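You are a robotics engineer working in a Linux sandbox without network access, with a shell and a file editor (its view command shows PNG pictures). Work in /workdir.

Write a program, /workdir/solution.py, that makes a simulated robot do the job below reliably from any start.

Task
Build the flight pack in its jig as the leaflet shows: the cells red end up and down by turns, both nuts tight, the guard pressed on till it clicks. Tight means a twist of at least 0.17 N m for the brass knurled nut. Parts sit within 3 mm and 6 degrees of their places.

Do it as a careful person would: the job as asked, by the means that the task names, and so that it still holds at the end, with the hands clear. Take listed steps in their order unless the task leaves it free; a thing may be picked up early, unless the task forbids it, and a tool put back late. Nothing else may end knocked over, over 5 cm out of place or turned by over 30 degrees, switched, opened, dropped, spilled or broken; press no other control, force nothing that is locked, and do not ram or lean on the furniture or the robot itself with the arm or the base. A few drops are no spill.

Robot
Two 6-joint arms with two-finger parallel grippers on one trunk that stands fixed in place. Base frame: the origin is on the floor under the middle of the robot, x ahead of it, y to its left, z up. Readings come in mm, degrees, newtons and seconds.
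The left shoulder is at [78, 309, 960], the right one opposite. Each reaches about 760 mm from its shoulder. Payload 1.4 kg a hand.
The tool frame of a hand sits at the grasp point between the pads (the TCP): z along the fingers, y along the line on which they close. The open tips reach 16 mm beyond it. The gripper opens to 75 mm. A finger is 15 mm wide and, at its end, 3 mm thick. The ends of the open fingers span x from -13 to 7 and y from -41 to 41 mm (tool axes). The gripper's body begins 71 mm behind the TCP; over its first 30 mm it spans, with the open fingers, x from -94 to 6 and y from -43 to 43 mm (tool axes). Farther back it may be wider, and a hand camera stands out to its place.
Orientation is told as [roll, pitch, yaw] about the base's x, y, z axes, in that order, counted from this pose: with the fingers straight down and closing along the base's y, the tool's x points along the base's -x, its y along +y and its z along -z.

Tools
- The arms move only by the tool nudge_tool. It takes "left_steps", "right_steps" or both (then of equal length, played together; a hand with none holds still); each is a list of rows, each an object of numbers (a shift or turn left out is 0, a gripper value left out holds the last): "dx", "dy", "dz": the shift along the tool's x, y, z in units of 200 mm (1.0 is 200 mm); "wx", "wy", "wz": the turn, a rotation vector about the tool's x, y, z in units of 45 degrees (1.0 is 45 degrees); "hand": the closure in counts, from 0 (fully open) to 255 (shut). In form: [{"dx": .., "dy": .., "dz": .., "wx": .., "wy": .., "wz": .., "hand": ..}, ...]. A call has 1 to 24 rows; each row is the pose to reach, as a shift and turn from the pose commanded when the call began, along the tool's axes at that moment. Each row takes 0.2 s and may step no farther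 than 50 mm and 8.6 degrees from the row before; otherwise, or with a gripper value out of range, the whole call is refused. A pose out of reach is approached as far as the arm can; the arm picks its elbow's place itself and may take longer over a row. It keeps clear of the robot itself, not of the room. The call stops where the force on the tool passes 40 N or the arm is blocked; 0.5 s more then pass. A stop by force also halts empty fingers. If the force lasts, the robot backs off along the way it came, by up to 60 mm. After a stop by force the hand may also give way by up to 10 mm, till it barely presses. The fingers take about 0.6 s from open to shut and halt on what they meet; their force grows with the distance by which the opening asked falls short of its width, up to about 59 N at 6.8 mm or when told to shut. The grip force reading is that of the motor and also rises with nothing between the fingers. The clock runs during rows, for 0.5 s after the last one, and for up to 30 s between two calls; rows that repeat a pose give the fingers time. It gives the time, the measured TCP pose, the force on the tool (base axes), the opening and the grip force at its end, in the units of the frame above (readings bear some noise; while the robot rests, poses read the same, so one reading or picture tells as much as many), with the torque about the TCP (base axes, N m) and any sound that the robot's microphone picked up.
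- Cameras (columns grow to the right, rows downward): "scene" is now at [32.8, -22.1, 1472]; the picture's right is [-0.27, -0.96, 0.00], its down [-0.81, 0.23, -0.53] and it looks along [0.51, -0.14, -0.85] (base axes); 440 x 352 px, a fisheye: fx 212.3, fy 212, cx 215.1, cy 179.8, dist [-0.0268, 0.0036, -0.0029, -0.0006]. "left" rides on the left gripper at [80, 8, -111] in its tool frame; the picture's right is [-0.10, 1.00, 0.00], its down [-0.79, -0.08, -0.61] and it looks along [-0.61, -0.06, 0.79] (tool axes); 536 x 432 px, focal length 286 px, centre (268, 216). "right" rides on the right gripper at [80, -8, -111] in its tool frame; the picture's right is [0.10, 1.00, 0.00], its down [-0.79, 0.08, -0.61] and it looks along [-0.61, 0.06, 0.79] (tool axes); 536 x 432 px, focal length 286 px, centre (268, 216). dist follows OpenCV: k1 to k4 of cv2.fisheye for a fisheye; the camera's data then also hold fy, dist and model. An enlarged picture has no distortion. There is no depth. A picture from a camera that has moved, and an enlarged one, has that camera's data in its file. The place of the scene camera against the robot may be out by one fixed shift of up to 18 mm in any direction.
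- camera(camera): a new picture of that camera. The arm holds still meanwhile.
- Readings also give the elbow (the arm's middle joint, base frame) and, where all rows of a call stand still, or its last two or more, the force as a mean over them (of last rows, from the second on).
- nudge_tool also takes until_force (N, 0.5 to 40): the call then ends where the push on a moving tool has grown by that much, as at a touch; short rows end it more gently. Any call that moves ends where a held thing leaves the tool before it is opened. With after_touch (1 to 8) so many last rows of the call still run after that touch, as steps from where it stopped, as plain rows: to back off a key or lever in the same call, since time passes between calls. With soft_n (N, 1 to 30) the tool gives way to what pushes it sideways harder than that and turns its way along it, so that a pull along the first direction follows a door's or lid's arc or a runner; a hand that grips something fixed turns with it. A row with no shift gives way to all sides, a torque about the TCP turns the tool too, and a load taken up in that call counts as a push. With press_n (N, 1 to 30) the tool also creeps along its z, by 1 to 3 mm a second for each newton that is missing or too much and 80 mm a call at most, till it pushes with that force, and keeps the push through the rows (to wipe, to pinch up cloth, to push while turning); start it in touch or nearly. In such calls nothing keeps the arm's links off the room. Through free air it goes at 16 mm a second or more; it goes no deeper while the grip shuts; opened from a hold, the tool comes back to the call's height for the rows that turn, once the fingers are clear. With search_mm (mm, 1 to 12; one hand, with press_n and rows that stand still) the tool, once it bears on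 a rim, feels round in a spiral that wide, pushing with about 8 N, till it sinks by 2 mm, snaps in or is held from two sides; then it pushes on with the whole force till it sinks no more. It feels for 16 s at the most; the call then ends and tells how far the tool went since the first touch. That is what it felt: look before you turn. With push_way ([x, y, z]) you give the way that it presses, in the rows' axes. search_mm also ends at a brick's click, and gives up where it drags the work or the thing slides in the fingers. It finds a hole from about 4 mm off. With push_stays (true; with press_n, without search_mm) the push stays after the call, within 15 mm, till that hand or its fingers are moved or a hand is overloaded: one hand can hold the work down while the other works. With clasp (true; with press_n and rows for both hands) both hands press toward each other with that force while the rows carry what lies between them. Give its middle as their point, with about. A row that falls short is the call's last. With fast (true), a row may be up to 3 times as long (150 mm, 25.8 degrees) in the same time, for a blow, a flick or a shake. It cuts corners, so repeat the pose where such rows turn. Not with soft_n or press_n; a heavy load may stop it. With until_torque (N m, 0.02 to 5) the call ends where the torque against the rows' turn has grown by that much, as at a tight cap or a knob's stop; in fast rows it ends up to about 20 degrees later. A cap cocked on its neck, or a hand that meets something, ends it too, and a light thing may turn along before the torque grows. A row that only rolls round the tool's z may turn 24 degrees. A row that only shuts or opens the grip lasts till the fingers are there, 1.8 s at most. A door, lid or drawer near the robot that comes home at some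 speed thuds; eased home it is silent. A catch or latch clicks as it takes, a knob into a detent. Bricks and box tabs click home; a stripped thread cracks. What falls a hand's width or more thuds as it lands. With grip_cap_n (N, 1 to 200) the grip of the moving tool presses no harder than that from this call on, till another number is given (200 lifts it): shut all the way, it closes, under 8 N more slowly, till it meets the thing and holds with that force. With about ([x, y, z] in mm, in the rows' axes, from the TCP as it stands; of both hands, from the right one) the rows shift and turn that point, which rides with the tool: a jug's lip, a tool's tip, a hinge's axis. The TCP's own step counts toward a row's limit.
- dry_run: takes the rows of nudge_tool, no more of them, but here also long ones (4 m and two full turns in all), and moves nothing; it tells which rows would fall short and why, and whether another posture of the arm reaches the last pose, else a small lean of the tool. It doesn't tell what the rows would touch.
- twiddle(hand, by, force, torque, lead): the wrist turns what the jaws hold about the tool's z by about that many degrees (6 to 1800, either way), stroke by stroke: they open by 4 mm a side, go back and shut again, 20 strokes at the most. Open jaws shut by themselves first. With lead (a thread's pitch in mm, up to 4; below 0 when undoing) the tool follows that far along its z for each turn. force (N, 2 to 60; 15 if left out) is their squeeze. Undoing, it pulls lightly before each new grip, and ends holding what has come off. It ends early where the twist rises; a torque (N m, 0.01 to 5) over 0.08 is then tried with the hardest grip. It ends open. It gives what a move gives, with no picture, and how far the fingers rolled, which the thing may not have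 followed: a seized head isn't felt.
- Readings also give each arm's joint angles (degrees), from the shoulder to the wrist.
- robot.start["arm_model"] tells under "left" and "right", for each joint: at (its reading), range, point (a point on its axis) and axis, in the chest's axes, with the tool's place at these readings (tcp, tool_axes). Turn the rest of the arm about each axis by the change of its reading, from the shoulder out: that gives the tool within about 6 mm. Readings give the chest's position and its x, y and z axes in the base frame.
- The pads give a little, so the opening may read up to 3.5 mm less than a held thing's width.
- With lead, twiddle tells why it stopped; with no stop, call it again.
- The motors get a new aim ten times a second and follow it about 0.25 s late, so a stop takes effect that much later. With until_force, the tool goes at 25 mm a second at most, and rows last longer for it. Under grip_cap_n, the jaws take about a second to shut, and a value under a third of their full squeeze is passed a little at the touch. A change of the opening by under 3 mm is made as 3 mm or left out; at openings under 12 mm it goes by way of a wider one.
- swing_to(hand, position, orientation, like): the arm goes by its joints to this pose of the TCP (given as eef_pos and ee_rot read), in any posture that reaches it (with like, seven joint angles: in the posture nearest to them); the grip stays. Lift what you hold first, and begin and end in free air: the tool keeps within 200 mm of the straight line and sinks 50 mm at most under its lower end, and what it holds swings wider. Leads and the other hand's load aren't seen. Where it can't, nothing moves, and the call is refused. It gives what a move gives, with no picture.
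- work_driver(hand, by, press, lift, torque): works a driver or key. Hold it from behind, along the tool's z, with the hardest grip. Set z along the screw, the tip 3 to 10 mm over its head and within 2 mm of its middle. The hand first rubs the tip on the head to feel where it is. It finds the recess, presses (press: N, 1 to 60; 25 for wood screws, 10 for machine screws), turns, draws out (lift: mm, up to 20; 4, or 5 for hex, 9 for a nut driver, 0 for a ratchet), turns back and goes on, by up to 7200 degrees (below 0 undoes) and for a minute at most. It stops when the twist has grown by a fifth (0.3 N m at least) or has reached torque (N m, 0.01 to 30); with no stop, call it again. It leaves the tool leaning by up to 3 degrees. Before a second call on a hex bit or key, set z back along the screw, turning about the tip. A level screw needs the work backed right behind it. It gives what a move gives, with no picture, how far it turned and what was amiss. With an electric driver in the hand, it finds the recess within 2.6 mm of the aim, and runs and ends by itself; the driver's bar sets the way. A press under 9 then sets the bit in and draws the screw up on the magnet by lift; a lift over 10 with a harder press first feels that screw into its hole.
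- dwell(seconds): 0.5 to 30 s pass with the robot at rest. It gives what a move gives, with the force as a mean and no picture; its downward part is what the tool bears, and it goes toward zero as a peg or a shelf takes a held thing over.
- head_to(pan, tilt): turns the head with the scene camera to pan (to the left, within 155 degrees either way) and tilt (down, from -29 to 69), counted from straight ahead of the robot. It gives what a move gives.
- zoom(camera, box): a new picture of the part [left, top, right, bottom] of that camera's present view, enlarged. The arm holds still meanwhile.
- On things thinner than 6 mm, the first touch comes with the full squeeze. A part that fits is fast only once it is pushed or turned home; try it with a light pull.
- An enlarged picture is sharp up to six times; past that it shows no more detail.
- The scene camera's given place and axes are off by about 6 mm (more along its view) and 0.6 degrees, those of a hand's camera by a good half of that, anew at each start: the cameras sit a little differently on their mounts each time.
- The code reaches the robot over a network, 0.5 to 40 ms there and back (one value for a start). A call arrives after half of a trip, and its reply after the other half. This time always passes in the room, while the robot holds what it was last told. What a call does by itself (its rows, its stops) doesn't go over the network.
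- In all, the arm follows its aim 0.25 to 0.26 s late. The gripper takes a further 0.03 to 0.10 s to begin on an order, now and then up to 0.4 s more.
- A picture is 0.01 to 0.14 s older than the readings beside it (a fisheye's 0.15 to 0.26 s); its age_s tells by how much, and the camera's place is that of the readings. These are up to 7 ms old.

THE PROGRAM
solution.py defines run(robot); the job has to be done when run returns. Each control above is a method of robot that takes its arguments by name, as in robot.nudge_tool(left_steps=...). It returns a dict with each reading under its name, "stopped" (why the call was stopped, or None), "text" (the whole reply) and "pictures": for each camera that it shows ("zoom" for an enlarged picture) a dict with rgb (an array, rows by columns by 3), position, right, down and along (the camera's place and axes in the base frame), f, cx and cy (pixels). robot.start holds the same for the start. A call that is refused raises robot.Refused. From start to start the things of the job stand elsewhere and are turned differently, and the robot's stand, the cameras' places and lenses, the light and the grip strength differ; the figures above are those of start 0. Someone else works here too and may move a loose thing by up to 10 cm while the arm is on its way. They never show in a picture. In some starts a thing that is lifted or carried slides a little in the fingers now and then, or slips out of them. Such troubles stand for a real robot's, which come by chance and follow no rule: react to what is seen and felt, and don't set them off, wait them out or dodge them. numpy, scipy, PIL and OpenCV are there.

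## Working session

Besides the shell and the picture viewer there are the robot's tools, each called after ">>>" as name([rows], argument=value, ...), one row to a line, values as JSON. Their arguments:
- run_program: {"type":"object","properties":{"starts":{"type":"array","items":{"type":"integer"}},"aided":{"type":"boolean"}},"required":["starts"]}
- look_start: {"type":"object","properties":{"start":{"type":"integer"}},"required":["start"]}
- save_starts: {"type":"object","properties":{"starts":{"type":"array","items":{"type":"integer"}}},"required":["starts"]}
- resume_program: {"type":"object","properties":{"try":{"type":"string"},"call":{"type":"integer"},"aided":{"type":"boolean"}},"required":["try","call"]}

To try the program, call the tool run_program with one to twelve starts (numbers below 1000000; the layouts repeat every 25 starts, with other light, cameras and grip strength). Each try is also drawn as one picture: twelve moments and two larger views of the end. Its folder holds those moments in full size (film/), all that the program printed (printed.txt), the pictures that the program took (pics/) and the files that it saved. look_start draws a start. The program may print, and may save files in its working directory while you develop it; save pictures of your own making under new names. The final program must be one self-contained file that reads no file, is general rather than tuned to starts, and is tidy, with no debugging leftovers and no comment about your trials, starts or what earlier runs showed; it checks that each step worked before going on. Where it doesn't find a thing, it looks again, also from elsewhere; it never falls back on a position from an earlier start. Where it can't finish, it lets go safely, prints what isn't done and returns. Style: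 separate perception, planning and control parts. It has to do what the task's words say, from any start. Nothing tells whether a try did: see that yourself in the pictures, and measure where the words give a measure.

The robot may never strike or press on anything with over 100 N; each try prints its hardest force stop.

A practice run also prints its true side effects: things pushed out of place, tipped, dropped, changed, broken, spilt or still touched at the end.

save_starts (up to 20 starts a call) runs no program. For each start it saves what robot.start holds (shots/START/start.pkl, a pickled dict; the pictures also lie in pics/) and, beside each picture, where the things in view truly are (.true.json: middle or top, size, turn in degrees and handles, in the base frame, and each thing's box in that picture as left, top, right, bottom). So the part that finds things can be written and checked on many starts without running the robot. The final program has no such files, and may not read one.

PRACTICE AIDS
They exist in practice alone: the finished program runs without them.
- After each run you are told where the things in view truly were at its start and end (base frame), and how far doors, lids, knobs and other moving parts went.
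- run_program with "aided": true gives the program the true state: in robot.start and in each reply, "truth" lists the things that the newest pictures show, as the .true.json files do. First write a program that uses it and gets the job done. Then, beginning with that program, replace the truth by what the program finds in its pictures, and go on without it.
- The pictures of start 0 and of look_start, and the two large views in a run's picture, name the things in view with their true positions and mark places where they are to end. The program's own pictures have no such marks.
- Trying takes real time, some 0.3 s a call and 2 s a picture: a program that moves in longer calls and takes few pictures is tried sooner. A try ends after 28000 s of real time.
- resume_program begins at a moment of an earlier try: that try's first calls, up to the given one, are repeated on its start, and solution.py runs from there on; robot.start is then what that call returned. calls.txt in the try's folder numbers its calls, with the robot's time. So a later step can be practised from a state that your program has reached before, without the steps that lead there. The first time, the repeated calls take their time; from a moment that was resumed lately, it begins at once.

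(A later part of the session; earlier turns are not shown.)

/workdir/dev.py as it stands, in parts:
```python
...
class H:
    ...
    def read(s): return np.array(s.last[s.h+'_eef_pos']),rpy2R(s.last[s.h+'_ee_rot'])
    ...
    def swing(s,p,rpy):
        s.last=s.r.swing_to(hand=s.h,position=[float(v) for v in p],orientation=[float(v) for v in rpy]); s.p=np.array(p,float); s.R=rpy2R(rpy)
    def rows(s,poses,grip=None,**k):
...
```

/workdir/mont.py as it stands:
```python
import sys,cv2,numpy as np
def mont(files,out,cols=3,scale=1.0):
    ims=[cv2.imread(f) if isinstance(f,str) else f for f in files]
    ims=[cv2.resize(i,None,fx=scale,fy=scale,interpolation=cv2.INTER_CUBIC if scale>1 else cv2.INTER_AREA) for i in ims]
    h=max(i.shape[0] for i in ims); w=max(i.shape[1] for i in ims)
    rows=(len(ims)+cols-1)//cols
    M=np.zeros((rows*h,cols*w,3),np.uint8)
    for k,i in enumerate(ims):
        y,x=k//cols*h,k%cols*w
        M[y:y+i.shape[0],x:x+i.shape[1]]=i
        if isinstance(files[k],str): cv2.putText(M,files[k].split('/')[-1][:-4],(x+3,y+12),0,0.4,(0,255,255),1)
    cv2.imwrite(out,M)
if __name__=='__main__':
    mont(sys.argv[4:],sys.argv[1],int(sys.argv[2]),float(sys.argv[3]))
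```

View /tmp/m.png

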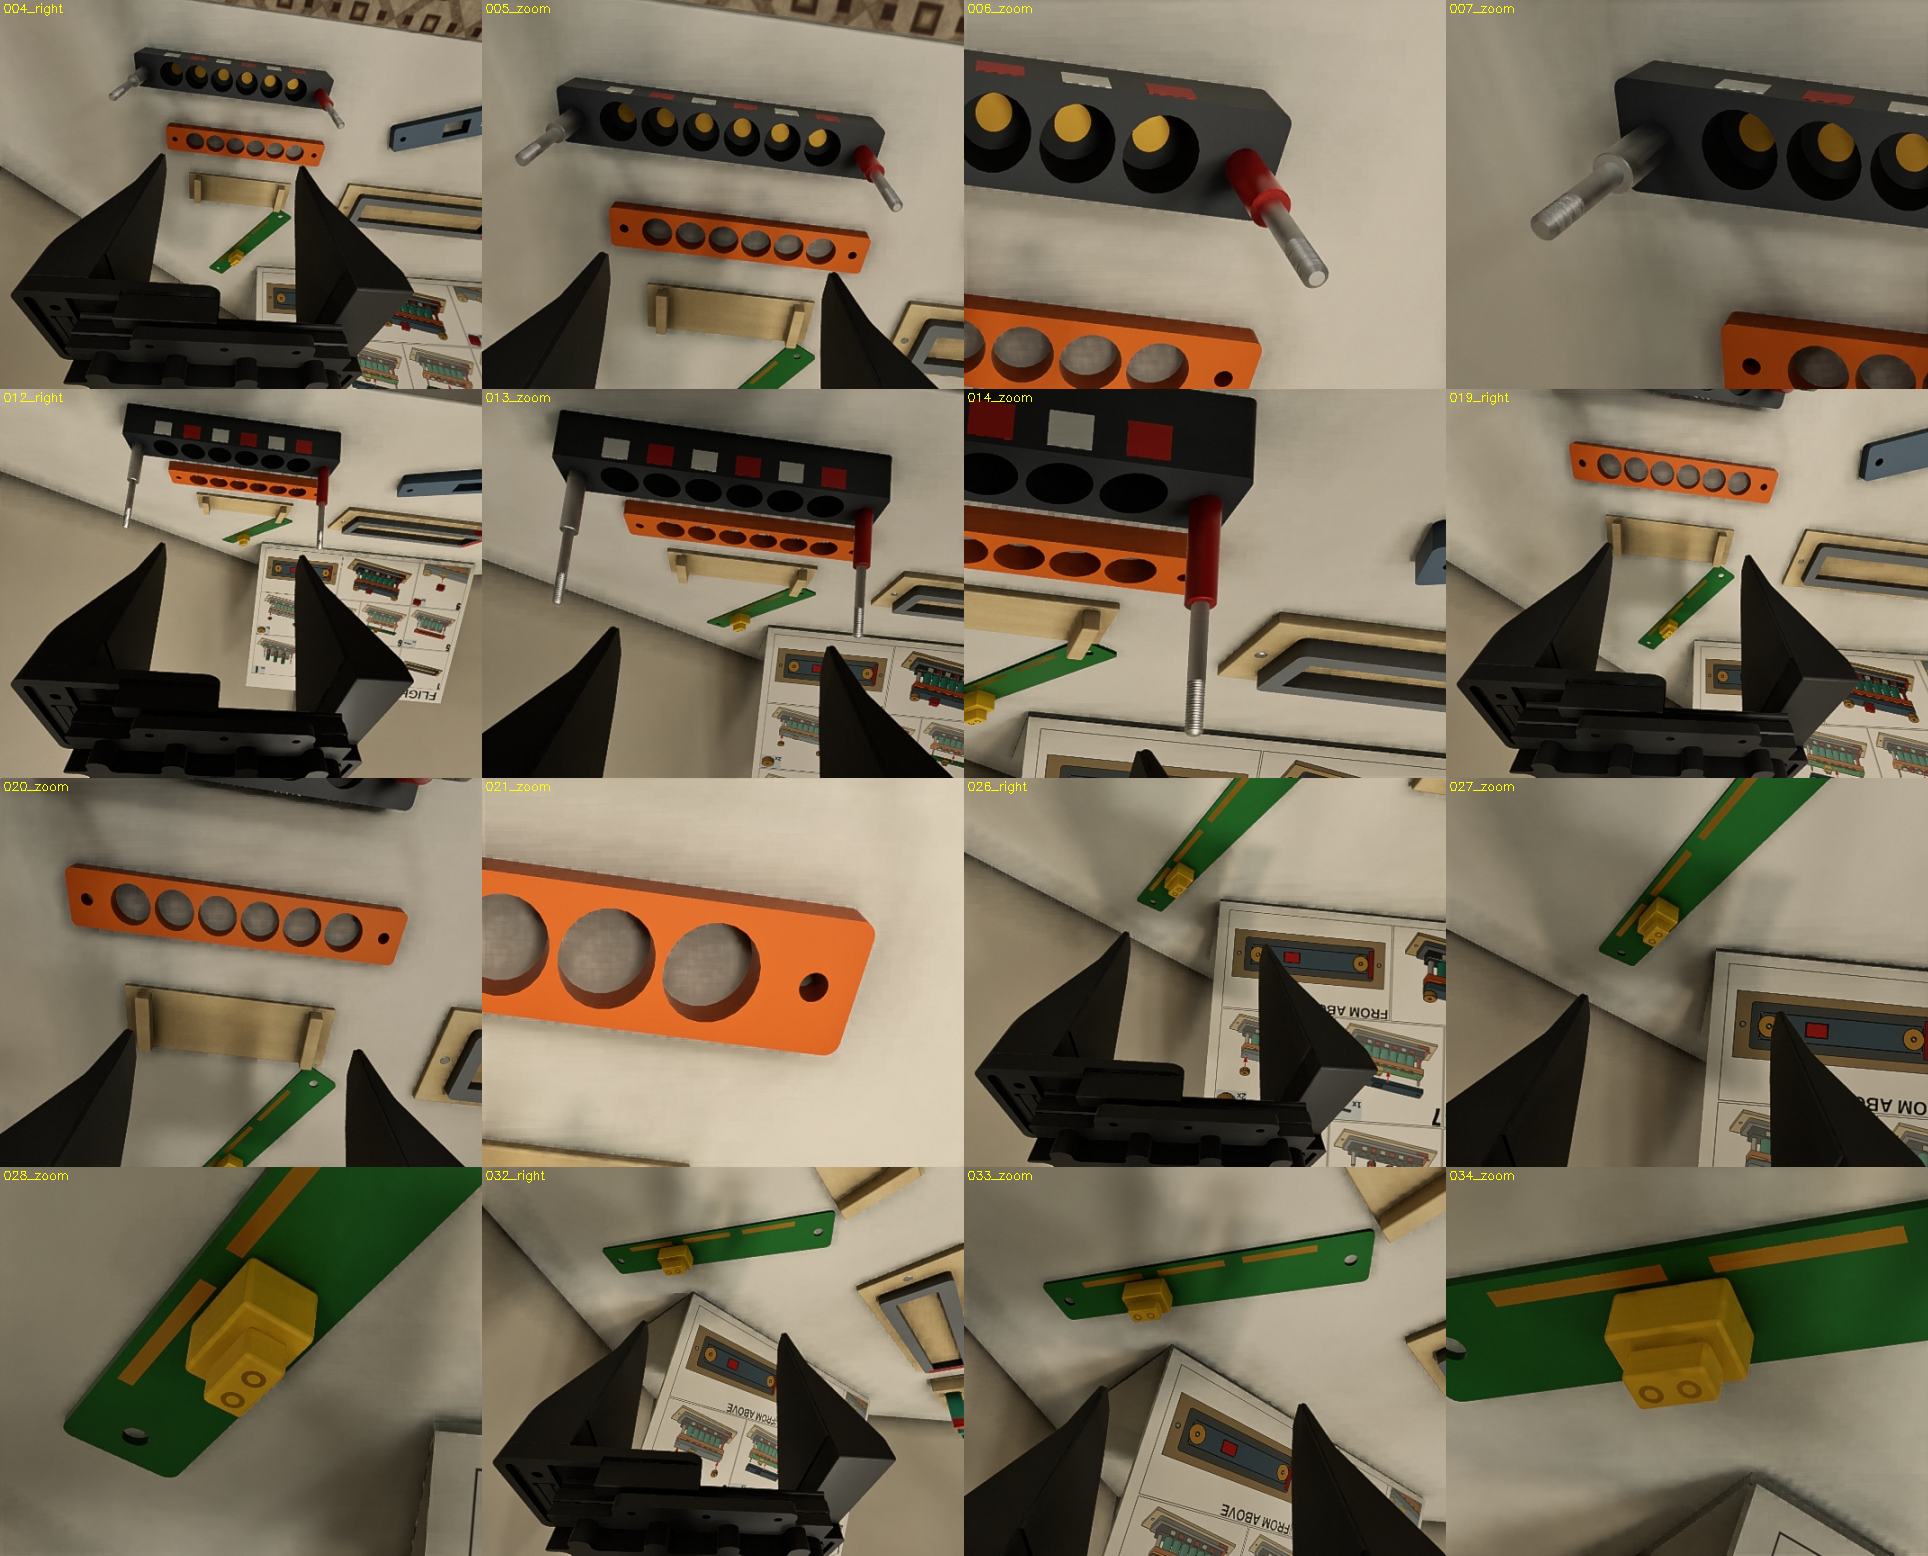

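View /tmp/m2.png

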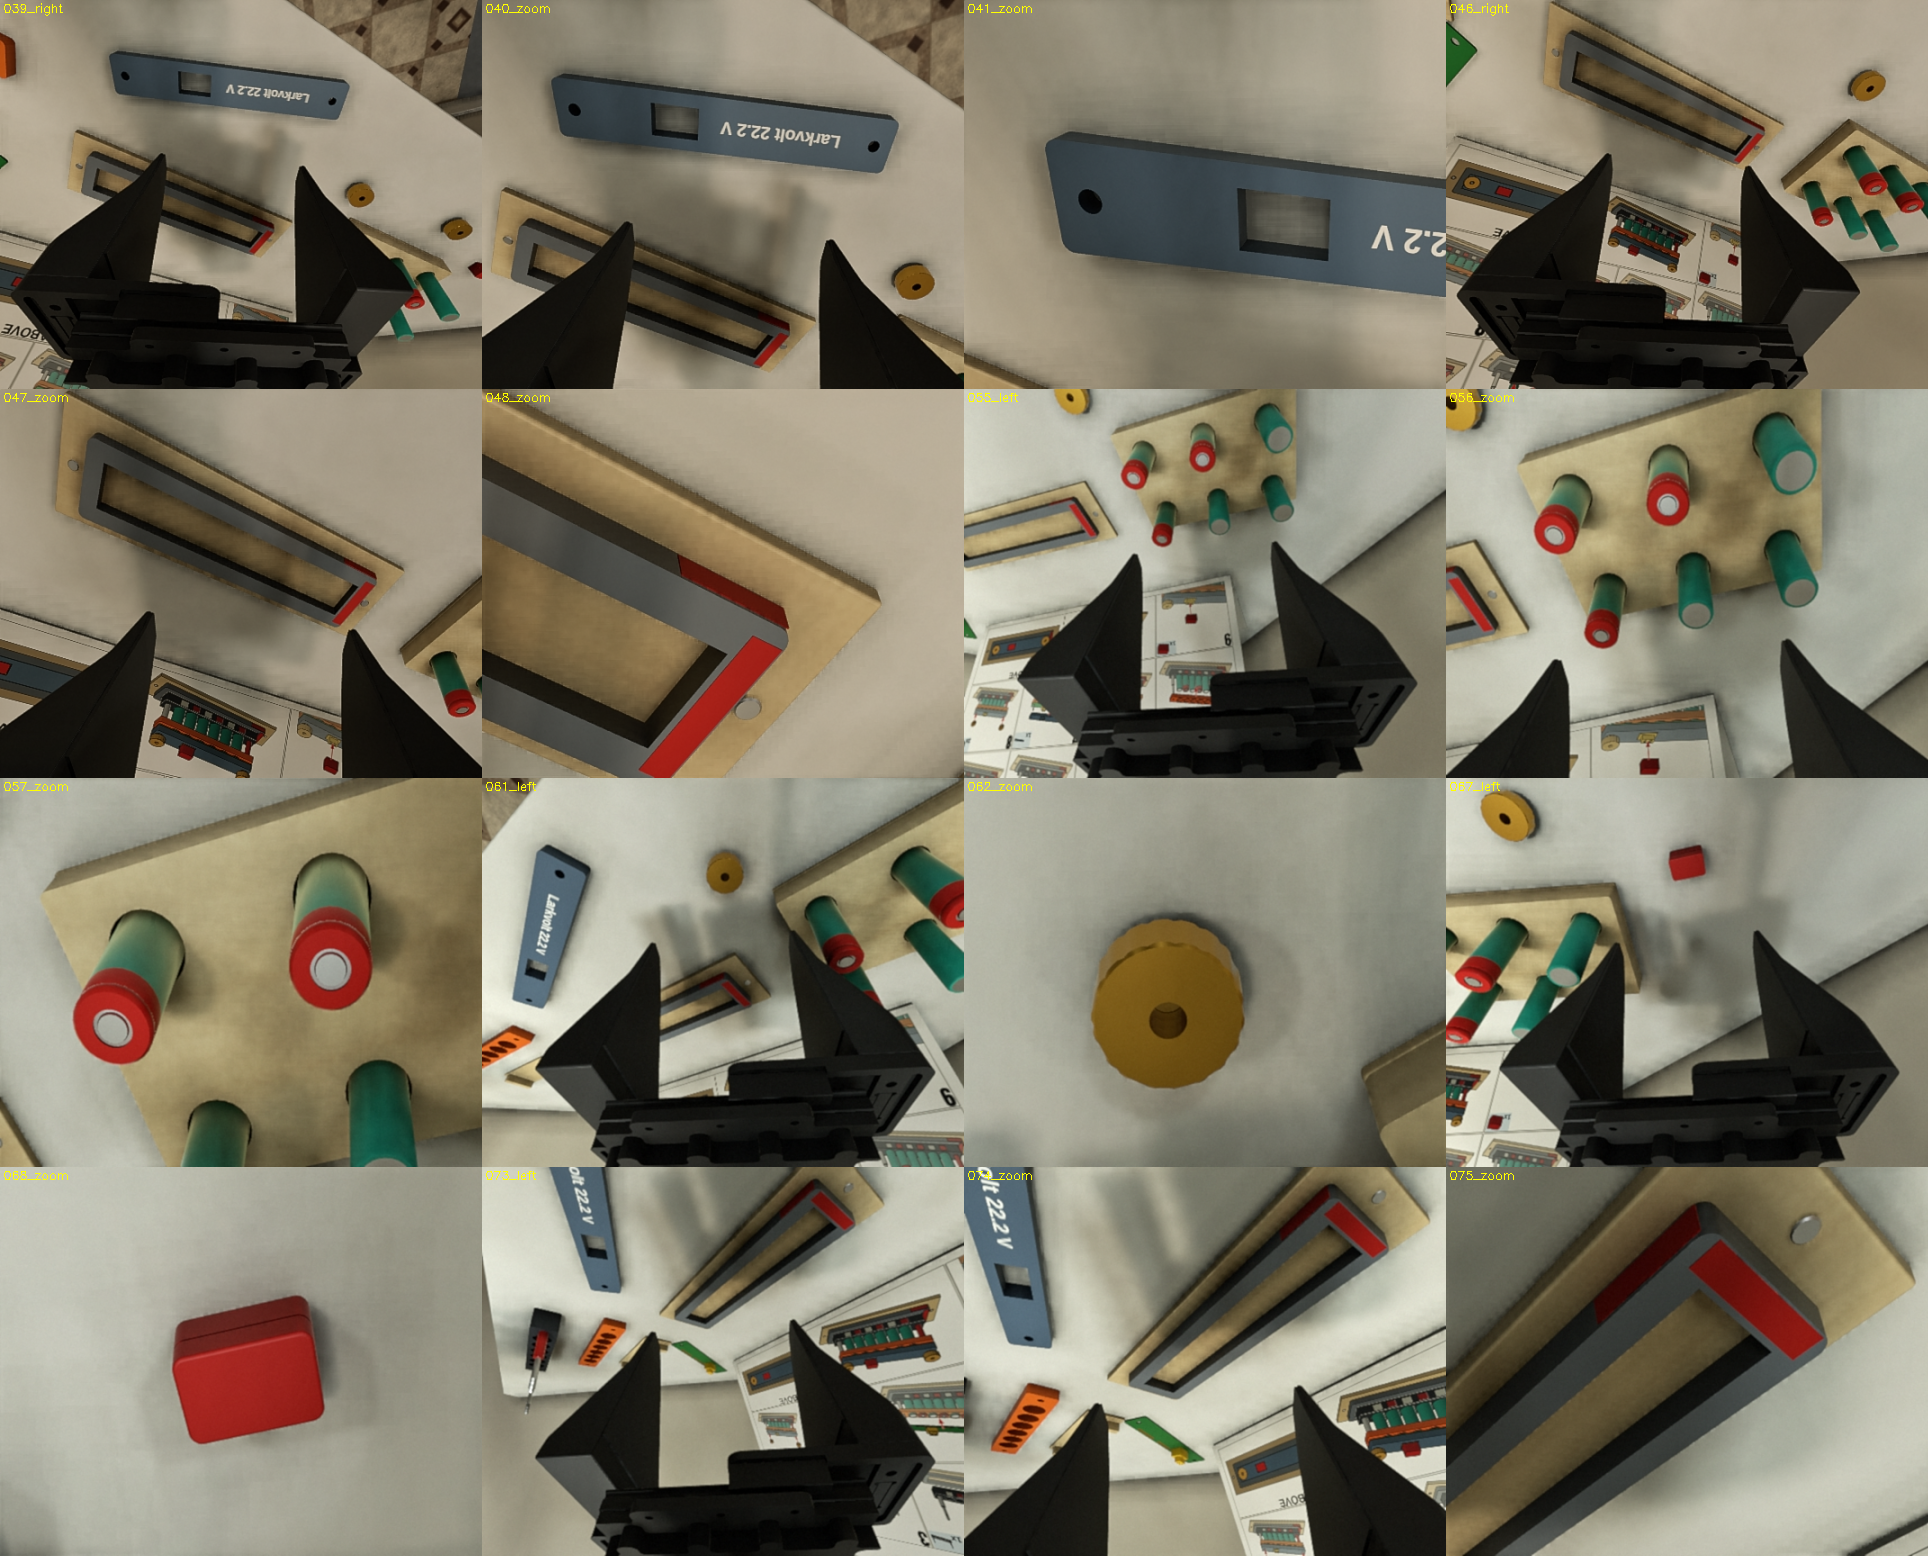

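```bash
cd /workdir
mkdir -p src; cat > src/a_base.py <<'EOF'
"""Builds the flight pack in its jig.

The file has four parts: geometry (poses, shapes of the parts), perception (finding the parts and
fitting their shapes to the pictures), planning (reach, clearance, grasps) and control (the arms
and the assembly steps). Lengths are in mm, angles in radians unless a name says degrees.
"""
import itertools

import cv2
import numpy as np
from scipy.spatial import ConvexHull
from scipy.spatial.transform import Rotation

cv2.setNumThreads(1)

# ======================================================================================
# Geometry
# ======================================================================================

DEG = np.pi / 180
UP = np.array([0.0, 0.0, 1.0])
FINGERS_DOWN = np.diag([-1.0, 1.0, -1.0])


def unit(v):
    v = np.asarray(v, float)
    return v / np.maximum(np.linalg.norm(v, axis=-1, keepdims=True), 1e-12)


def rot(vector):
    return Rotation.from_rotvec(vector).as_matrix()


def rotvec(matrix):
    return Rotation.from_matrix(matrix).as_rotvec()


def pose(position=(0, 0, 0), axes=None):
    out = np.eye(4)
    out[:3, 3] = position
    if axes is not None:
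        out[:3, :3] = axes
    return out


def flat_pose(x, y, z, yaw=0.0):
    return pose((x, y, z), rot(UP * yaw))


def inverse(t):
    return pose(-t[:3, :3].T @ t[:3, 3], t[:3, :3].T)


def apply(t, points):
    return np.asarray(points, float) @ t[:3, :3].T + t[:3, 3]


def shifted(t, shift):
    return pose(t[:3, 3] + shift, t[:3, :3])


def nudged(t, twist):
    """The pose after a small shift and turn along its own axes."""
    return t @ pose(twist[:3], rot(twist[3:]))


def twist_between(a, b):
    d = inverse(a) @ b
    return np.r_[d[:3, 3], rotvec(d[:3, :3])]


def blend(a, b, share):
    turn = rotvec(a[:3, :3].T @ b[:3, :3])
    return pose(a[:3, 3] + share * (b[:3, 3] - a[:3, 3]), a[:3, :3] @ rot(turn * share))


def yaw_of(t):
    return np.arctan2(t[1, 0], t[0, 0])


def tilt_of(t):
    return np.arccos(np.clip(t[2, 2], -1, 1))


def wrap(angle, period=2 * np.pi):
    return (angle + period / 2) % period - period / 2


def orthonormal(matrix):
    u, _, vt = np.linalg.svd(matrix)
    return u @ vt


def spread(shift, turn_deg):
    """Standard deviations of a pose along its own axes."""
    return np.r_[np.broadcast_to(shift, 3), np.broadcast_to(turn_deg, 3) * DEG].astype(float)


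class Frame:
    """A pose that may ride on another frame."""

    def __init__(self, local, parent=None):
        self.local = local
        self.parent = parent

    @property
    def world(self):
        return self.local if self.parent is None else self.parent.world @ self.local

    def chain(self):
        return [self] + (self.parent.chain() if self.parent else [])

    def attach(self, parent):
        world = self.world
        self.parent = parent
        self.local = world if parent is None else inverse(parent.world) @ world


EOF
cat > src/b_shapes.py <<'EOF'
class Prism:
    """An upright box (half sizes hx, hy, corner radius r) or cylinder (radius r alone)."""

    def __init__(self, material, z0, z1, x=0.0, y=0.0, hx=None, hy=None, r=0.0, rims='tb', sides=True):
        self.material, self.z0, self.z1, self.x, self.y, self.r = material, z0, z1, x, y, r
        self.round = hx is None
        self.hx, self.hy = (r, r) if self.round else (hx, hy)
        self.rims, self.sides = rims, sides

    def outline(self, step):
        """Points and tangents along the outline, without the rounded corners of a box."""
        if self.round:
            count = max(12, int(round(2 * np.pi * self.r / step / 4)) * 4)
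            a = (np.arange(count) + 0.5) * 2 * np.pi / count
            return self.r * np.c_[np.cos(a), np.sin(a)] + (self.x, self.y), np.c_[-np.sin(a), np.cos(a)]
        points, tangents = [], []
        for axis, half, other in ((0, self.hx, self.hy), (1, self.hy, self.hx)):
            along = stations(self.r - half, half - self.r, step)
            for side in (-other, other):
                p = np.c_[along, np.full(len(along), side)]
                points.append(p if axis == 0 else p[:, ::-1])
                tangents.append(np.tile(np.eye(2)[axis], (len(along), 1)))
        return np.vstack(points) + (self.x, self.y), np.vstack(tangents)

    def uprights(self):
        """Centres of the upright roundings, whose silhouettes depend on the view."""
        if self.round:
            return [(self.x, self.y, 0, 0)]
        return [(self.x + i * (self.hx - self.r), self.y + j * (self.hy - self.r), i, j)
                for i in (-1, 1) for j in (-1, 1)]


def stations(low, high, step):
    """Evenly spread positions between two ends; short stretches get them closer together."""
    length = high - low
    if length < 0.8:
        return np.zeros(0)
    count = int(round(max(length / (2 * step), min(length / step * 1.4, 8), 1)))
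    return low + length * (np.arange(count) + 0.5) / count


def prism_table(prisms):
    return np.array([[p.x, p.y, p.hx, p.hy, p.z0, p.z1, p.round] for p in prisms], float).reshape(-1, 7)


def slab(origin, inverse_dir, low, high):
    a, b = (low - origin) * inverse_dir, (high - origin) * inverse_dir
    return np.minimum(a, b), np.maximum(a, b)


def prism_spans(table, origin, dirs):
    """Where rays enter and leave each prism, and through which face (0 x, 1 y, 2 end)."""
    x, y, hx, hy, z0, z1, is_round = table.T
    dx, dy, dz = dirs.T[:, :, None]
    x_in, x_out = slab(origin[0], 1 / dx, x - hx, x + hx)
    y_in, y_out = slab(origin[1], 1 / dy, y - hy, y + hy)
    k = is_round > 0
    if k.any():
        ox, oy = origin[0] - x[k], origin[1] - y[k]
        a, b = dx * dx + dy * dy, dx * ox + dy * oy
        disc = b * b - a * (ox * ox + oy * oy - hx[k] ** 2)
        root = np.where(disc > 0, np.sqrt(np.abs(disc)), -1.0)
        x_in[:, k], x_out[:, k] = (-b - root) / a, (-b + root) / a
        y_in[:, k], y_out[:, k] = -np.inf, np.inf
    z_in, z_out = slab(origin[2], 1 / dz, z0, z1)
    t_in = np.maximum(np.maximum(x_in, y_in), z_in)
    t_out = np.minimum(np.minimum(x_out, y_out), z_out)
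    return t_in, t_out, 2 * (t_in == z_in) + (t_in == y_in), 2 * (t_out == z_out) + (t_out == y_out)


class Shape:
    """Solid prisms; the holes pierce the first of them, the marks are painted on."""

    def __init__(self, solids, holes=(), marks=(), step=2.5):
        self.solids, self.holes, self.marks = list(solids), list(holes), list(marks)
        drawn = self.solids + self.marks
        self.table, self.hole_table = prism_table(drawn), prism_table(self.holes)
        self.materials = np.array([MATERIALS.index(p.material) for p in drawn])
        t = self.table
        self.low = np.r_[(t[:, :2] - t[:, 2:4]).min(0), t[:, 4].min()]
        self.high = np.r_[(t[:, :2] + t[:, 2:4]).max(0), t[:, 5].max()]
        self.corners = np.array(list(itertools.product(*zip(self.low, self.high))))
        points, tangents, self.upright = [], [], []
        for p in drawn + self.holes:
            xy, tangent = p.outline(step)
            for z in [z for z, rim in ((p.z1, 't'), (p.z0, 'b')) if rim in p.rims]:
                points.append(np.c_[xy, np.full(len(xy), z)])
                tangents.append(np.c_[tangent, np.zeros(len(xy))])
            if p.sides:
                self.upright += [(*u, p.r, z) for u in p.uprights() for z in stations(p.z0, p.z1, step)]
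        self.points, self.tangents = np.vstack(points), np.vstack(tangents)
        self.upright = np.array(self.upright).reshape(-1, 6)

    def edges(self, eye):
        """Points and tangents of the edges for an eye at that place; the last item tells which count."""
        x, y, i, j, r, z = np.tile(self.upright, (2, 1)).T
        side = np.repeat([1, -1], len(self.upright))
        dx, dy = eye[0] - x, eye[1] - y
        a = np.arctan2(dy, dx) + side * np.arccos(np.clip(r / np.maximum(np.hypot(dx, dy), 1e-6), 0, 1))
        outer = (np.cos(a) * i >= 0) & (np.sin(a) * j >= 0)
        points = np.vstack([self.points, np.c_[x + r * np.cos(a), y + r * np.sin(a), z]])
        tangents = np.vstack([self.tangents, np.tile(UP, (len(x), 1))])
        return points, tangents, np.r_[np.ones(len(self.points), bool), outer]

    def cast(self, origin, dirs):
        """Distance, material, face number and flatness of the first surface along each ray."""
        t_in, t_out, face, _ = prism_spans(self.table, origin, dirs)
        rows = np.arange(len(dirs))
        if self.holes:
            h_in, h_out, _, h_face = prism_spans(self.hole_table, origin, dirs)
            inside = (h_in <= t_in[:, :1] + 0.01) & (t_in[:, :1] < h_out)
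            which, through = inside.argmax(1), inside.any(1)
            t_in[:, 0] = np.where(through, h_out[rows, which], t_in[:, 0])
            face[:, 0] = np.where(through, h_face[rows, which] + 4, face[:, 0])
        t_in[(t_in >= t_out - 0.005) | (t_in < 0)] = np.inf
        first = t_in.argmin(1)
        face = face[rows, first]
        return t_in[rows, first], self.materials[first], first * 8 + face, face % 4 >= 2


class Hull:
    """A convex piece of the gripper; it hides things but has no edges to fit."""

    def __init__(self, points):
        self.corners = np.array(points, float)
        self.planes = np.unique(ConvexHull(self.corners).equations.round(5), axis=0)
        self.low, self.high = self.corners.min(0), self.corners.max(0)

    def cast(self, origin, dirs):
        slope = dirs @ self.planes[:, :3].T
        t = -(self.planes[:, :3] @ origin + self.planes[:, 3]) / np.where(slope == 0, 1e-12, slope)
        t_in = np.where(slope < 0, t, -np.inf).max(1)
        t_out = np.where(slope >= 0, t, np.inf).min(1)
        zeros = np.zeros(len(dirs), int)
        return np.where((t_in < t_out) & (t_in > 0), t_in, np.inf), zeros + MATERIALS.index('robot'), zeros, zeros > 0


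class Body(Frame):
    def __init__(self, name, shape, local, parent=None):
        super().__init__(local, parent)
        self.name, self.shape = name, shape


EOF
cat > models.py <<'EOF'
# parametric models for calibration
P=dict(hl=84.,hw=13.5,cr=3.,pitch=21.5,post=76.,
 sh_h=24.,sh_floor=3.,pocket=9.7,sl_r=4.5,sl_z=56.,post_r=2.5,post_z=93.,disc=5.,mk_h=5.,mk_z0=12.,mk_z1=21.,
 sp_h=10.,sp_hole=9.7,sp_end=3.0,
 bd_h=2.,bd_end=3.0,cn_x=32.,cn_hx=10.,cn_hy=7.,cn_z=13.,pl_hx=8.,pl_hy=4.,pl_z=20.,cn_r=1.5,st_y=-10.,st_hy=1.5,st_hx=16.,st_p=43.,
 cv_h=10.,cv_end=3.0,w_hx=11.,w_hy=8.,
 j_hx=110.,j_hy=33.,j_z=5.,f_hx=94.,f_hy=23.5,f_z=16.,f_r=4.,n_hx=84.5,n_hy=14.,r_x=-90.,r_hx=4.,r_hy=20.,sc_x=103.,sc_r=3.,rs_x0=-91.,rs_x1=-67.,rs_z0=6.,rs_z1=15.,
 rk_hx=75.,rk_hy=50.,rk_z=24.,rk_hole=10.,
 cd_hx=62.,cd_hy=20.,cd_z=4.,cd_x=51.,cd_bx=4.,cd_by=17.,cd_bz=14.,
 c_r=9.15,c_h=65.,c_sh=64.,c_band=54.,c_btn=4.,c_neg=7.,
 nt_r=11.4,nt_h=13.,nt_hole=2.5,g_hx=10.5,g_hy=7.,g_h=14.,g_r=2.)
def shapes(E,P):
    Prism,Shape=E.Prism,E.Shape
    class D: pass
    d=D(); d.__dict__.update(P)
    px=[(i-2.5)*d.pitch for i in range(6)]
    bar=lambda m,h: Prism(m,0,h,hx=d.hl,hy=d.hw,r=d.cr)
    ends=lambda r,h:[Prism(None,0,h,x=x,r=r,sides=False) for x in(-d.post,d.post)]
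    S={}
    S['shell']=Shape([bar('black',d.sh_h),Prism('red',d.sh_h,d.sl_z,x=-d.post,r=d.sl_r),Prism('steel',d.sh_h,d.sl_z,x=d.post,r=d.sl_r)]+[Prism('steel',d.sl_z,d.post_z,x=x,r=d.post_r,rims='') for x in(-d.post,d.post)],
        [Prism(None,d.sh_floor,d.sh_h,x=x,r=d.pocket,rims='t',sides=False) for x in px],
        [Prism('red' if i%2==0 else 'white',d.mk_z0,d.mk_z1,x=x,y=s*d.hw,hx=d.mk_h,hy=0.1) for i,x in enumerate(px) for s in(-1,1)]+[Prism('gold',d.sh_floor-1,d.sh_floor+.1,x=x,r=d.disc,rims='t',sides=False) for x in px])
    S['spacer']=Shape([bar('orange',d.sp_h)],[Prism(None,0,d.sp_h,x=x,r=d.sp_hole,sides=False) for x in px]+ends(d.sp_end,d.sp_h))
    S['board']=Shape([bar('green',d.bd_h),Prism('yellow',d.bd_h,d.cn_z,x=d.cn_x,hx=d.cn_hx,hy=d.cn_hy,r=d.cn_r,rims='b'),Prism('yellow',d.cn_z,d.pl_z,x=d.cn_x,hx=d.pl_hx,hy=d.pl_hy,r=d.cn_r,rims='t')],ends(d.bd_end,d.bd_h),
        [Prism('copper',d.bd_h-.1,d.bd_h+.05,x=i*d.st_p,y=d.st_y,hx=d.st_hx,hy=d.st_hy,rims='t',sides=False) for i in(-1,0,1)])
    S['cover']=Shape([bar('blue',d.cv_h)],ends(d.cv_end,d.cv_h)+[Prism(None,0,d.cv_h,x=d.cn_x,hx=d.w_hx,hy=d.w_hy,sides=False)])
    S['jig']=Shape([Prism('grey',d.j_z,d.f_z,hx=d.f_hx,hy=d.f_hy,r=d.f_r),Prism('wood',0,d.j_z,hx=d.j_hx,hy=d.j_hy)],[Prism(None,d.j_z,d.f_z,hx=d.n_hx,hy=d.n_hy,sides=False)],
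        [Prism('red',d.f_z-.1,d.f_z+.1,x=d.r_x,hx=d.r_hx,hy=d.r_hy,rims='t',sides=False),Prism('red',d.rs_z0,d.rs_z1,x=(d.rs_x0+d.rs_x1)/2,y=-d.f_hy,hx=(d.rs_x1-d.rs_x0)/2,hy=.1)])
    S['rack']=Shape([Prism('wood',0,d.rk_z,hx=d.rk_hx,hy=d.rk_hy)],[Prism(None,4,d.rk_z,x=x,y=y,r=d.rk_hole,rims='t',sides=False) for x in(-52,0,52) for y in(-28,28)],step=4)
    S['stand']=Shape([Prism('wood',0,d.cd_z,hx=d.cd_hx,hy=d.cd_hy)]+[Prism('wood',d.cd_z,d.cd_bz,x=s*d.cd_x,hx=d.cd_bx,hy=d.cd_by) for s in(-1,1)],step=4)
    S['up']=Shape([Prism('teal',0,d.c_band,r=d.c_r),Prism('red',d.c_band,d.c_sh,r=d.c_r,rims='t'),Prism('steel',d.c_sh,d.c_h,r=d.c_btn,rims='t',sides=False)])
    S['down']=Shape([Prism('teal',d.c_h-d.c_band,d.c_h,r=d.c_r),Prism('red',d.c_h-d.c_sh,d.c_h-d.c_band,r=d.c_r,rims='b')],marks=[Prism('steel',d.c_h-.1,d.c_h+.1,r=d.c_neg,rims='t',sides=False)])
    S['nut']=Shape([Prism('brass',0,d.nt_h,r=d.nt_r)],[Prism(None,0,d.nt_h,r=d.nt_hole,rims='t',sides=False)],step=1.5)
    S['guard']=Shape([Prism('red',0,d.g_h,hx=d.g_hx,hy=d.g_hy,r=d.g_r)],step=1.5)
    return S
EOF
cat > src/c_colours.py <<'EOF'
# Colour of each material on a level face, in a picture where the table top reads 200.
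COLOURS = dict(
    table=(200, 200, 200), robot=(24, 24, 24), black=(48, 50, 56), grey=(105, 108, 116), white=(190, 190, 190),
    steel=(170, 170, 175), wood=(198, 175, 128), red=(185, 38, 42), orange=(228, 112, 42), green=(38, 118, 48),
    yellow=(220, 185, 30), copper=(190, 140, 50), gold=(200, 160, 60), blue=(78, 108, 145), teal=(40, 150, 130),
    brass=(178, 135, 40))
MATERIALS = list(COLOURS)


EOF
cat > src/e_fit.py <<'EOF'
# ======================================================================================
# Perception
# ======================================================================================

TABLE_Z = 740.0
DARK = 14.0
PALETTE = np.array(list(COLOURS.values()), np.float32)
TO_TONE = np.array([[0.3, 0.5, 0.2], [1, -1, 0], [-0.5, -0.5, 1]], np.float32)


def tone(rgb):
    """Logarithmic brightness and two colour ratios."""
    return np.log(np.maximum(rgb, 0) + DARK) @ TO_TONE.T


def likeness(seen, expected):
    """How well tones match, from 0 to 1; shade changes brightness and weakens colour."""
    colour = expected[..., 1:]
    strength = np.linalg.norm(colour, axis=-1)
    way = colour / np.maximum(strength, 1e-3)[..., None]
    miss = seen[..., 1:] - colour
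    along = (miss * way).sum(-1)
    across = (miss * miss).sum(-1) - along * along
    cost = (((seen[..., 0] - expected[..., 0]) / 0.55) ** 2 + (along / (0.13 + 0.28 * strength)) ** 2
            + across / (0.11 + 0.09 * strength) ** 2)
    return 1 / (1 + cost / 3) ** 2


def table_colour(rgb):
    """The commonest bright, nearly neutral colour of a picture."""
    pixels = rgb[::4, ::4].reshape(-1, 3).astype(np.float32)
    t = tone(pixels)
    keep = (t[:, 0] > np.percentile(t[:, 0], 60)) & (np.abs(t[:, 1]) < 0.3) & (np.abs(t[:, 2]) < 0.3)
    return np.median(pixels[keep], axis=0) if keep.sum() > 50 else np.full(3, 170.0, np.float32)


def camera_pose(picture):
    return pose(picture['position'], orthonormal(np.array([picture[k] for k in ('right', 'down', 'along')]).T))


class View:
    """A white-balanced picture and the frame of its camera."""

    def __init__(self, picture, camera):
        self.camera, self.f = camera, picture['f']
        self.centre = np.array([picture['cx'], picture['cy']]) - 0.5
        self.size = np.array(picture['rgb'].shape[1::-1])
        self.raw = picture['rgb']
        self.balance(table_colour(self.raw))

    def balance(self, white):
        self.rgb = self.raw.astype(np.float32) * (200 / np.asarray(white, np.float32))

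    def project(self, points):
        local = apply(inverse(self.camera.world), points)
        return self.centre + self.f * local[..., :2] / np.maximum(local[..., 2:], 1.0)

    def rays(self, pixels):
        flat = (pixels - self.centre) / self.f
        return unit(np.concatenate([flat, np.ones_like(flat[..., :1])], -1) @ self.camera.world[:3, :3].T)

    def at_height(self, pixels, z):
        eye, rays = self.camera.world[:3, 3], self.rays(np.asarray(pixels, float))
        return eye + rays * (z - eye[2]) / rays[..., 2:]

    def inside(self, pixels, border):
        return ((pixels > border) & (pixels < self.size - 1 - border)).all(-1)

    def sample(self, pixels, image=None):
        return cv2.remap(self.rgb if image is None else image, pixels.astype(np.float32), None, cv2.INTER_LINEAR,
                         borderMode=cv2.BORDER_REPLICATE)


def cast(bodies, eye, rays):
    """The first surface along each ray: distance, material, face, flatness and body number."""
    depth = np.where(rays[:, 2] < -0.01, (TABLE_Z - eye[2]) / np.minimum(rays[:, 2], -0.01), 1e4)
    material, face = np.zeros(len(rays), int), np.zeros(len(rays), int)
    level, owner = np.ones(len(rays), bool), np.full(len(rays), -1)
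    for number, body in enumerate(bodies):
        back = inverse(body.world)
        origin, dirs = apply(back, eye), rays @ back[:3, :3].T + 1e-9
        near, far = slab(origin, 1 / dirs, body.shape.low, body.shape.high)
        near, far = near.max(1), far.min(1)
        k = np.flatnonzero((near < far) & (near < depth) & (far > 0))
        if len(k):
            t, m, f, flat = body.shape.cast(origin, dirs[k])
            won = t < depth[k]
            k = k[won]
            depth[k], material[k], face[k], level[k] = t[won], m[won], f[won] + 1000 * (number + 1), flat[won]
            owner[k] = number
    return depth, material, face, level, owner


class Edges:
    """The visible edge points of some bodies in one view, with the colours expected on both sides."""

    SIDE_SHADE = 0.62

    def __init__(self, view, targets, bodies):
        self.view, self.targets = view, targets
        eye = view.camera.world[:3, 3]
        points, tangents, owner, index = [], [], [], []
        for number, body in enumerate(targets):
            p, t, counts = body.shape.edges(apply(inverse(body.world), eye))
            points.append(apply(body.world, p[counts]))
            tangents.append(t[counts] @ body.world[:3, :3].T)
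            owner.append(np.full(counts.sum(), number))
            index.append(np.flatnonzero(counts))
        self.points, tangents = np.vstack(points), np.vstack(tangents)
        self.owner, self.index = np.concatenate(owner), np.concatenate(index)
        self.pixels = view.project(self.points)
        along = view.project(self.points + tangents * 0.1) - self.pixels
        self.normals = unit(along)[:, ::-1] * (1, -1)
        self.length = np.linalg.norm(along, axis=1) * 10
        self.keep(view.inside(self.pixels, 4))
        distance = np.linalg.norm(self.points - eye, axis=1)
        self.keep(cast(bodies, eye, unit(self.points - eye))[0] > distance - 0.5)
        offsets = np.array([-2.6, -0.7, 0.7, 2.6])
        beside = self.pixels[:, None] + self.normals[:, None] * offsets[:, None]
        _, material, face, level, _ = (a.reshape(-1, 4) for a in cast(bodies, eye, view.rays(beside).reshape(-1, 3)))
        self.material, self.level = material[:, [0, 3]], level[:, [0, 3]]
        self.colours = PALETTE[self.material] * np.where(self.level, 1, self.SIDE_SHADE)[..., None].astype(np.float32)
        self.tones = tone(self.colours)
        contrast = np.linalg.norm(self.tones[:, 1] - self.tones[:, 0], axis=1)
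        kind = material * 2 + level
        clean = (kind[:, 0] == kind[:, 1]) & (kind[:, 2] == kind[:, 3])
        crease = self.material[:, 0] == self.material[:, 1]
        self.weight = np.where(clean, 1, 0.15) * np.where(crease, 0.5, 1) * np.clip(self.length, 0.2, 1)
        self.keep((contrast > 0.12) & (face[:, 1] != face[:, 2]))

    def keep(self, mask):
        for name, value in list(vars(self).items()):
            if isinstance(value, np.ndarray):
                setattr(self, name, value[mask])

    def __len__(self):
        return len(self.points)

    def scores(self, before, after, tones):
        """How much a step between two tones looks like the expected edge, from 0 to 1."""
        step, wanted = after - before, tones[..., 1, :] - tones[..., 0, :]
        size = np.linalg.norm(step, axis=-1) + 1e-6
        cosine = (step * wanted).sum(-1) / (size * np.linalg.norm(wanted, axis=-1))
        a, b = likeness(before, tones[..., 0, :]), likeness(after, tones[..., 1, :])
        match = np.sqrt(np.maximum(a, b) * (0.1 + 0.9 * np.minimum(a, b)))
        return match * np.clip(0.45 + 0.55 * cosine, 0.05, 1) * size / (size + 0.15)

    def search(self, reach):
        """Edge candidates along each normal: their offsets in pixels and their scores."""
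        steps = np.arange(-reach - 4, reach + 4.01, 0.5)
        line = self.pixels[:, None] + self.normals[:, None] * steps[:, None]
        sideways = (self.normals[:, ::-1] * (1, -1))[:, None]
        rgb = sum(self.view.sample(line + sideways * k) for k in (-1.2, 0, 1.2)) / 3
        tones = tone(rgb)
        n = len(steps)
        before = (tones[:, 2:n - 14] + tones[:, 4:n - 12]) / 2
        after = (tones[:, 12:n - 4] + tones[:, 14:n - 2]) / 2
        slope = 2 * (rgb[:, 8:n - 6] - rgb[:, 6:n - 8]) + 2 * (rgb[:, 9:n - 5] - rgb[:, 5:n - 9]) \
            + (rgb[:, 10:n - 4] - rgb[:, 4:n - 10])
        slope = np.linalg.norm(slope, axis=-1)
        left, middle, right = slope[:, :-2], slope[:, 1:-1], slope[:, 2:]
        peak = (middle >= left) & (middle > right) & (middle > 18)
        score = np.where(peak, self.scores(before, after, self.tones[:, None]), 0)
        offset = steps[8:n - 8] + 0.25 * (right - left) / np.maximum(2 * middle - left - right, 1e-6)
        best = np.argsort(-score, axis=1)[:, :4]
        self.score = np.take_along_axis(score, best, 1)
        self.offset = np.where(self.score > 0, np.take_along_axis(offset, best, 1), 1e3)

    def pull(self):
        """Pixels that each point moves along its normal for each mm of shift in the world."""
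        camera = self.view.camera.world
        local = apply(inverse(camera), self.points)
        slant = (self.normals * local[:, :2]).sum(1) / local[:, 2]
        return (np.c_[self.normals, -slant] * self.view.f / local[:, 2:]) @ camera[:3, :3].T

    def jacobian(self, frames):
        pull = self.pull()
        out = np.zeros((len(self), 6 * len(frames)))
        for k, frame in enumerate(frames):
            sign = np.array([float(frame in body.chain()) for body in self.targets])[self.owner]
            sign -= frame in self.view.camera.chain()
            world = frame.world
            moment = np.cross(self.points - world[:3, 3], pull)
            out[:, 6 * k:6 * k + 6] = sign[:, None] * np.c_[pull @ world[:3, :3], moment @ world[:3, :3]]
        return out

    def choose(self, predicted, width):
        """The likeliest candidate of each point: its offset and the trust in it."""
        fit = self.score / (1 + ((self.offset - predicted[:, None]) / width) ** 2) ** 2
        best = fit.argmax(1)[:, None]
        return np.take_along_axis(self.offset, best, 1)[:, 0], np.take_along_axis(fit, best, 1)[:, 0]

    def best_shift(self, reach):
        """The shift of all points in the picture, up to so many pixels, that suits the edges best."""
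        stride = max(1.5, reach / 14)
        tones = tone(cv2.GaussianBlur(self.view.rgb, (0, 0), 0.5 * stride))
        k = np.linspace(0, len(self) - 1, min(len(self), 260)).astype(int)
        grid = np.arange(-reach, reach + 0.1, stride)
        shifts = np.stack(np.meshgrid(grid, grid), -1).reshape(-1, 2)
        spots, gap = self.pixels[k, None] + shifts, self.normals[k, None] * (1 + 0.6 * stride)
        score = self.scores(self.view.sample(spots - gap, tones), self.view.sample(spots + gap, tones),
                            self.tones[k, None])
        ways = (np.arctan2(*self.normals[k].T) // (np.pi / 4)).astype(int) % 4
        total = (1 / np.sqrt(np.bincount(ways)[ways])) @ score
        return shifts[np.argmax(total * (1 - 0.1 * (shifts ** 2).sum(1) / reach ** 2))]


class Fit:
    """Moves the free frames, within their spreads, till the bodies' edges lie on those in the views."""

    NOISE = 1.0

    def __init__(self, views, targets, bodies, free):
        self.views, self.targets, self.bodies = views, targets, bodies
        self.frames = list(free)
        self.prior = [frame.local.copy() for frame in self.frames]
        self.stiffness = np.diag(1 / np.concatenate([free[frame] for frame in self.frames]) ** 2)
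        self.information = self.stiffness
        self.edges = []

    def move(self, step):
        for k, frame in enumerate(self.frames):
            frame.local = nudged(frame.local, step[6 * k:6 * k + 6])

    def solve(self, jacobian, offset, weight):
        strain = np.concatenate([twist_between(p, f.local) for p, f in zip(self.prior, self.frames)])
        weighted = jacobian.T * (weight / self.NOISE ** 2)
        self.information = weighted @ jacobian + self.stiffness
        return np.linalg.solve(self.information, weighted @ offset - self.stiffness @ strain)

    def coarse(self, reach_mm, targets=None, views=None):
        """Brings the targets near their place in each view by a plain search in the picture."""
        rows, offsets = [], []
        for view in views or self.views:
            edges = Edges(view, targets or self.targets, self.bodies)
            if len(edges) > 12:
                scale = np.median(np.linalg.norm(edges.pull(), axis=1))
                rows.append(edges.jacobian(self.frames))
                offsets.append(edges.normals @ edges.best_shift(min(reach_mm * scale, 120)))
        if rows:
            offset = np.concatenate(offsets)
            self.move(self.solve(np.vstack(rows), offset, np.full(len(offset), 2 / len(offset))))
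        return self

    def refine(self, *reaches):
        """One round of edge search for each reach in pixels."""
        for reach in reaches:
            self.edges = [e for e in (Edges(view, self.targets, self.bodies) for view in self.views) if len(e)]
            if not self.edges:
                break
            for edges in self.edges:
                edges.search(reach)
            blocks = [edges.jacobian(self.frames) for edges in self.edges]
            jacobian, weight = np.vstack(blocks), np.concatenate([e.weight for e in self.edges])
            step = np.zeros(jacobian.shape[1])
            for width in np.geomspace(reach, max(0.9, reach / 6), 7):
                chosen = [e.choose(block @ step, width) for e, block in zip(self.edges, blocks)]
                offset, trust = (np.concatenate(c) for c in zip(*chosen))
                step = self.solve(jacobian, offset, weight * trust / max(1, width / 2) ** 2)
            for edges, block in zip(self.edges, blocks):
                edges.found, edges.trust = edges.choose(block @ step, 1.5)
                edges.miss = edges.found - block @ step
            self.move(step)
        return self

    def support(self, body, views=None):
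        """The share of a body's visible edge that was found where the fit has it, and its point count."""
        found = total = 0.0
        for edges in self.edges:
            if views is None or edges.view in views:
                mine = edges.owner == self.targets.index(body)
                found += edges.weight[mine] @ (edges.trust[mine] > 0.16)
                total += edges.weight[mine].sum()
        return found / max(total, 1e-6), total

    def covariance(self, frame):
        k = 6 * self.frames.index(frame)
        return np.linalg.inv(self.information)[k:k + 6, k:k + 6]


EOF
cat > eng.py <<'EOF'
import types,glob,sys,numpy as np,cv2
np.set_printoptions(precision=2,suppress=True,linewidth=200)
def load(files=None):
    E=types.ModuleType('E'); sys.modules['E']=E
    for f in sorted(glob.glob('/workdir/src/*.py')):
        if files is None or f.split('/')[-1][0] in files: exec(compile(open(f).read(),f,'exec'),E.__dict__)
    return E
def draw(E,view,targets,bodies,scale=2,edges=None):
    im=cv2.resize(np.ascontiguousarray(view.raw[:,:,::-1]),None,fx=scale,fy=scale,interpolation=cv2.INTER_CUBIC)
    e=E.Edges(view,targets,bodies)
    if len(e):
        e.search(3); o,t=e.choose(np.zeros(len(e)),1.5)
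        for p,tt,w in zip(e.pixels,t,e.weight):
            c=((p+0.5)*scale-0.5)*16
            cv2.circle(im,(int(c[0]),int(c[1])),int(16*(1.2 if w>0.3 else 0.6)),(0,255,0) if tt>0.16 else (255,0,255),-1,cv2.LINE_AA,4)
    return im
EOF
cat > cal1.py <<'EOF'
import eng,models,pickle,time,numpy as np
from mont import mont
E=eng.load('abce')
S=models.shapes(E,models.P)
D=E.DEG
def world1():
    B={}
    def add(n,s,x,y,yaw,z=740): B[n]=E.Body(s,S[s],E.flat_pose(x,y,z,yaw*D))
    add('shell','shell',388,-329,-90); add('spacer','spacer',456,-311,-90); add('board','board',623,-288,-31); add('cover','cover',398,-81,-68)
    add('jig','jig',506,-76,-90); add('rack','rack',506,164,-90); add('stand','stand',506,-360,-90)
    for i,(x,y,k) in enumerate([(478,112,'up'),(478,164,'up'),(478,216,'down'),(534,112,'up'),(534,164,'down'),(534,216,'down')]): add('c%d'%i,k,x,y,-90,744)
    add('n0','nut',428,72,0); add('n1','nut',413,194,0); add('guard','guard',446,288,-82)
    return B
if __name__=='__main__':
    B=world1(); bodies=list(B.values())
    pics=pickle.load(open('runs/006_start1/survey.pkl','rb'))[1:]
    cam=E.Frame(E.camera_pose(pics[0])); V=[E.View(p,cam) for p in pics]
    t=time.time()
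    f=E.Fit(V,bodies,bodies,{cam:E.spread(15,1)}).coarse(25); print(time.time()-t)
    f.refine(8,4); print(time.time()-t)
    print(E.twist_between(f.prior[0],cam.local),[(b.name,np.round(f.support(b),2)) for b in bodies])
    mont([eng.draw(E,v,bodies,bodies,2)[150:650] for v in V],'/tmp/m.png',2)
EOF
python3 cal1.py
```

```text
0.19602608680725098
0.35135889053344727
[-2.74 -1.9  -8.47 -0.   -0.01 -0.  ] [('shell', array([  0.92, 228.38])), ('spacer', array([  0.99, 206.32])), ('board', array([ 0.77, 84.58])), ('cover', array([  0.81, 186.52])), ('jig', array([  0.01, 380.23])), ('rack', array([  0.77, 166.42])), ('stand', array([ 0.02, 47.87])), ('up', array([ 0.95, 97.24])), ('up', array([ 0.97, 99.14])), ('down', array([ 0.91, 13.45])), ('up', array([ 0.92, 99.06])), ('down', array([ 0.94, 28.86])), ('down', array([ 0.97, 13.46])), ('nut', array([ 0.99, 70.67])), ('nut', array([ 0.95, 89.2 ])), ('guard', array([ 0.98, 33.96]))]
```

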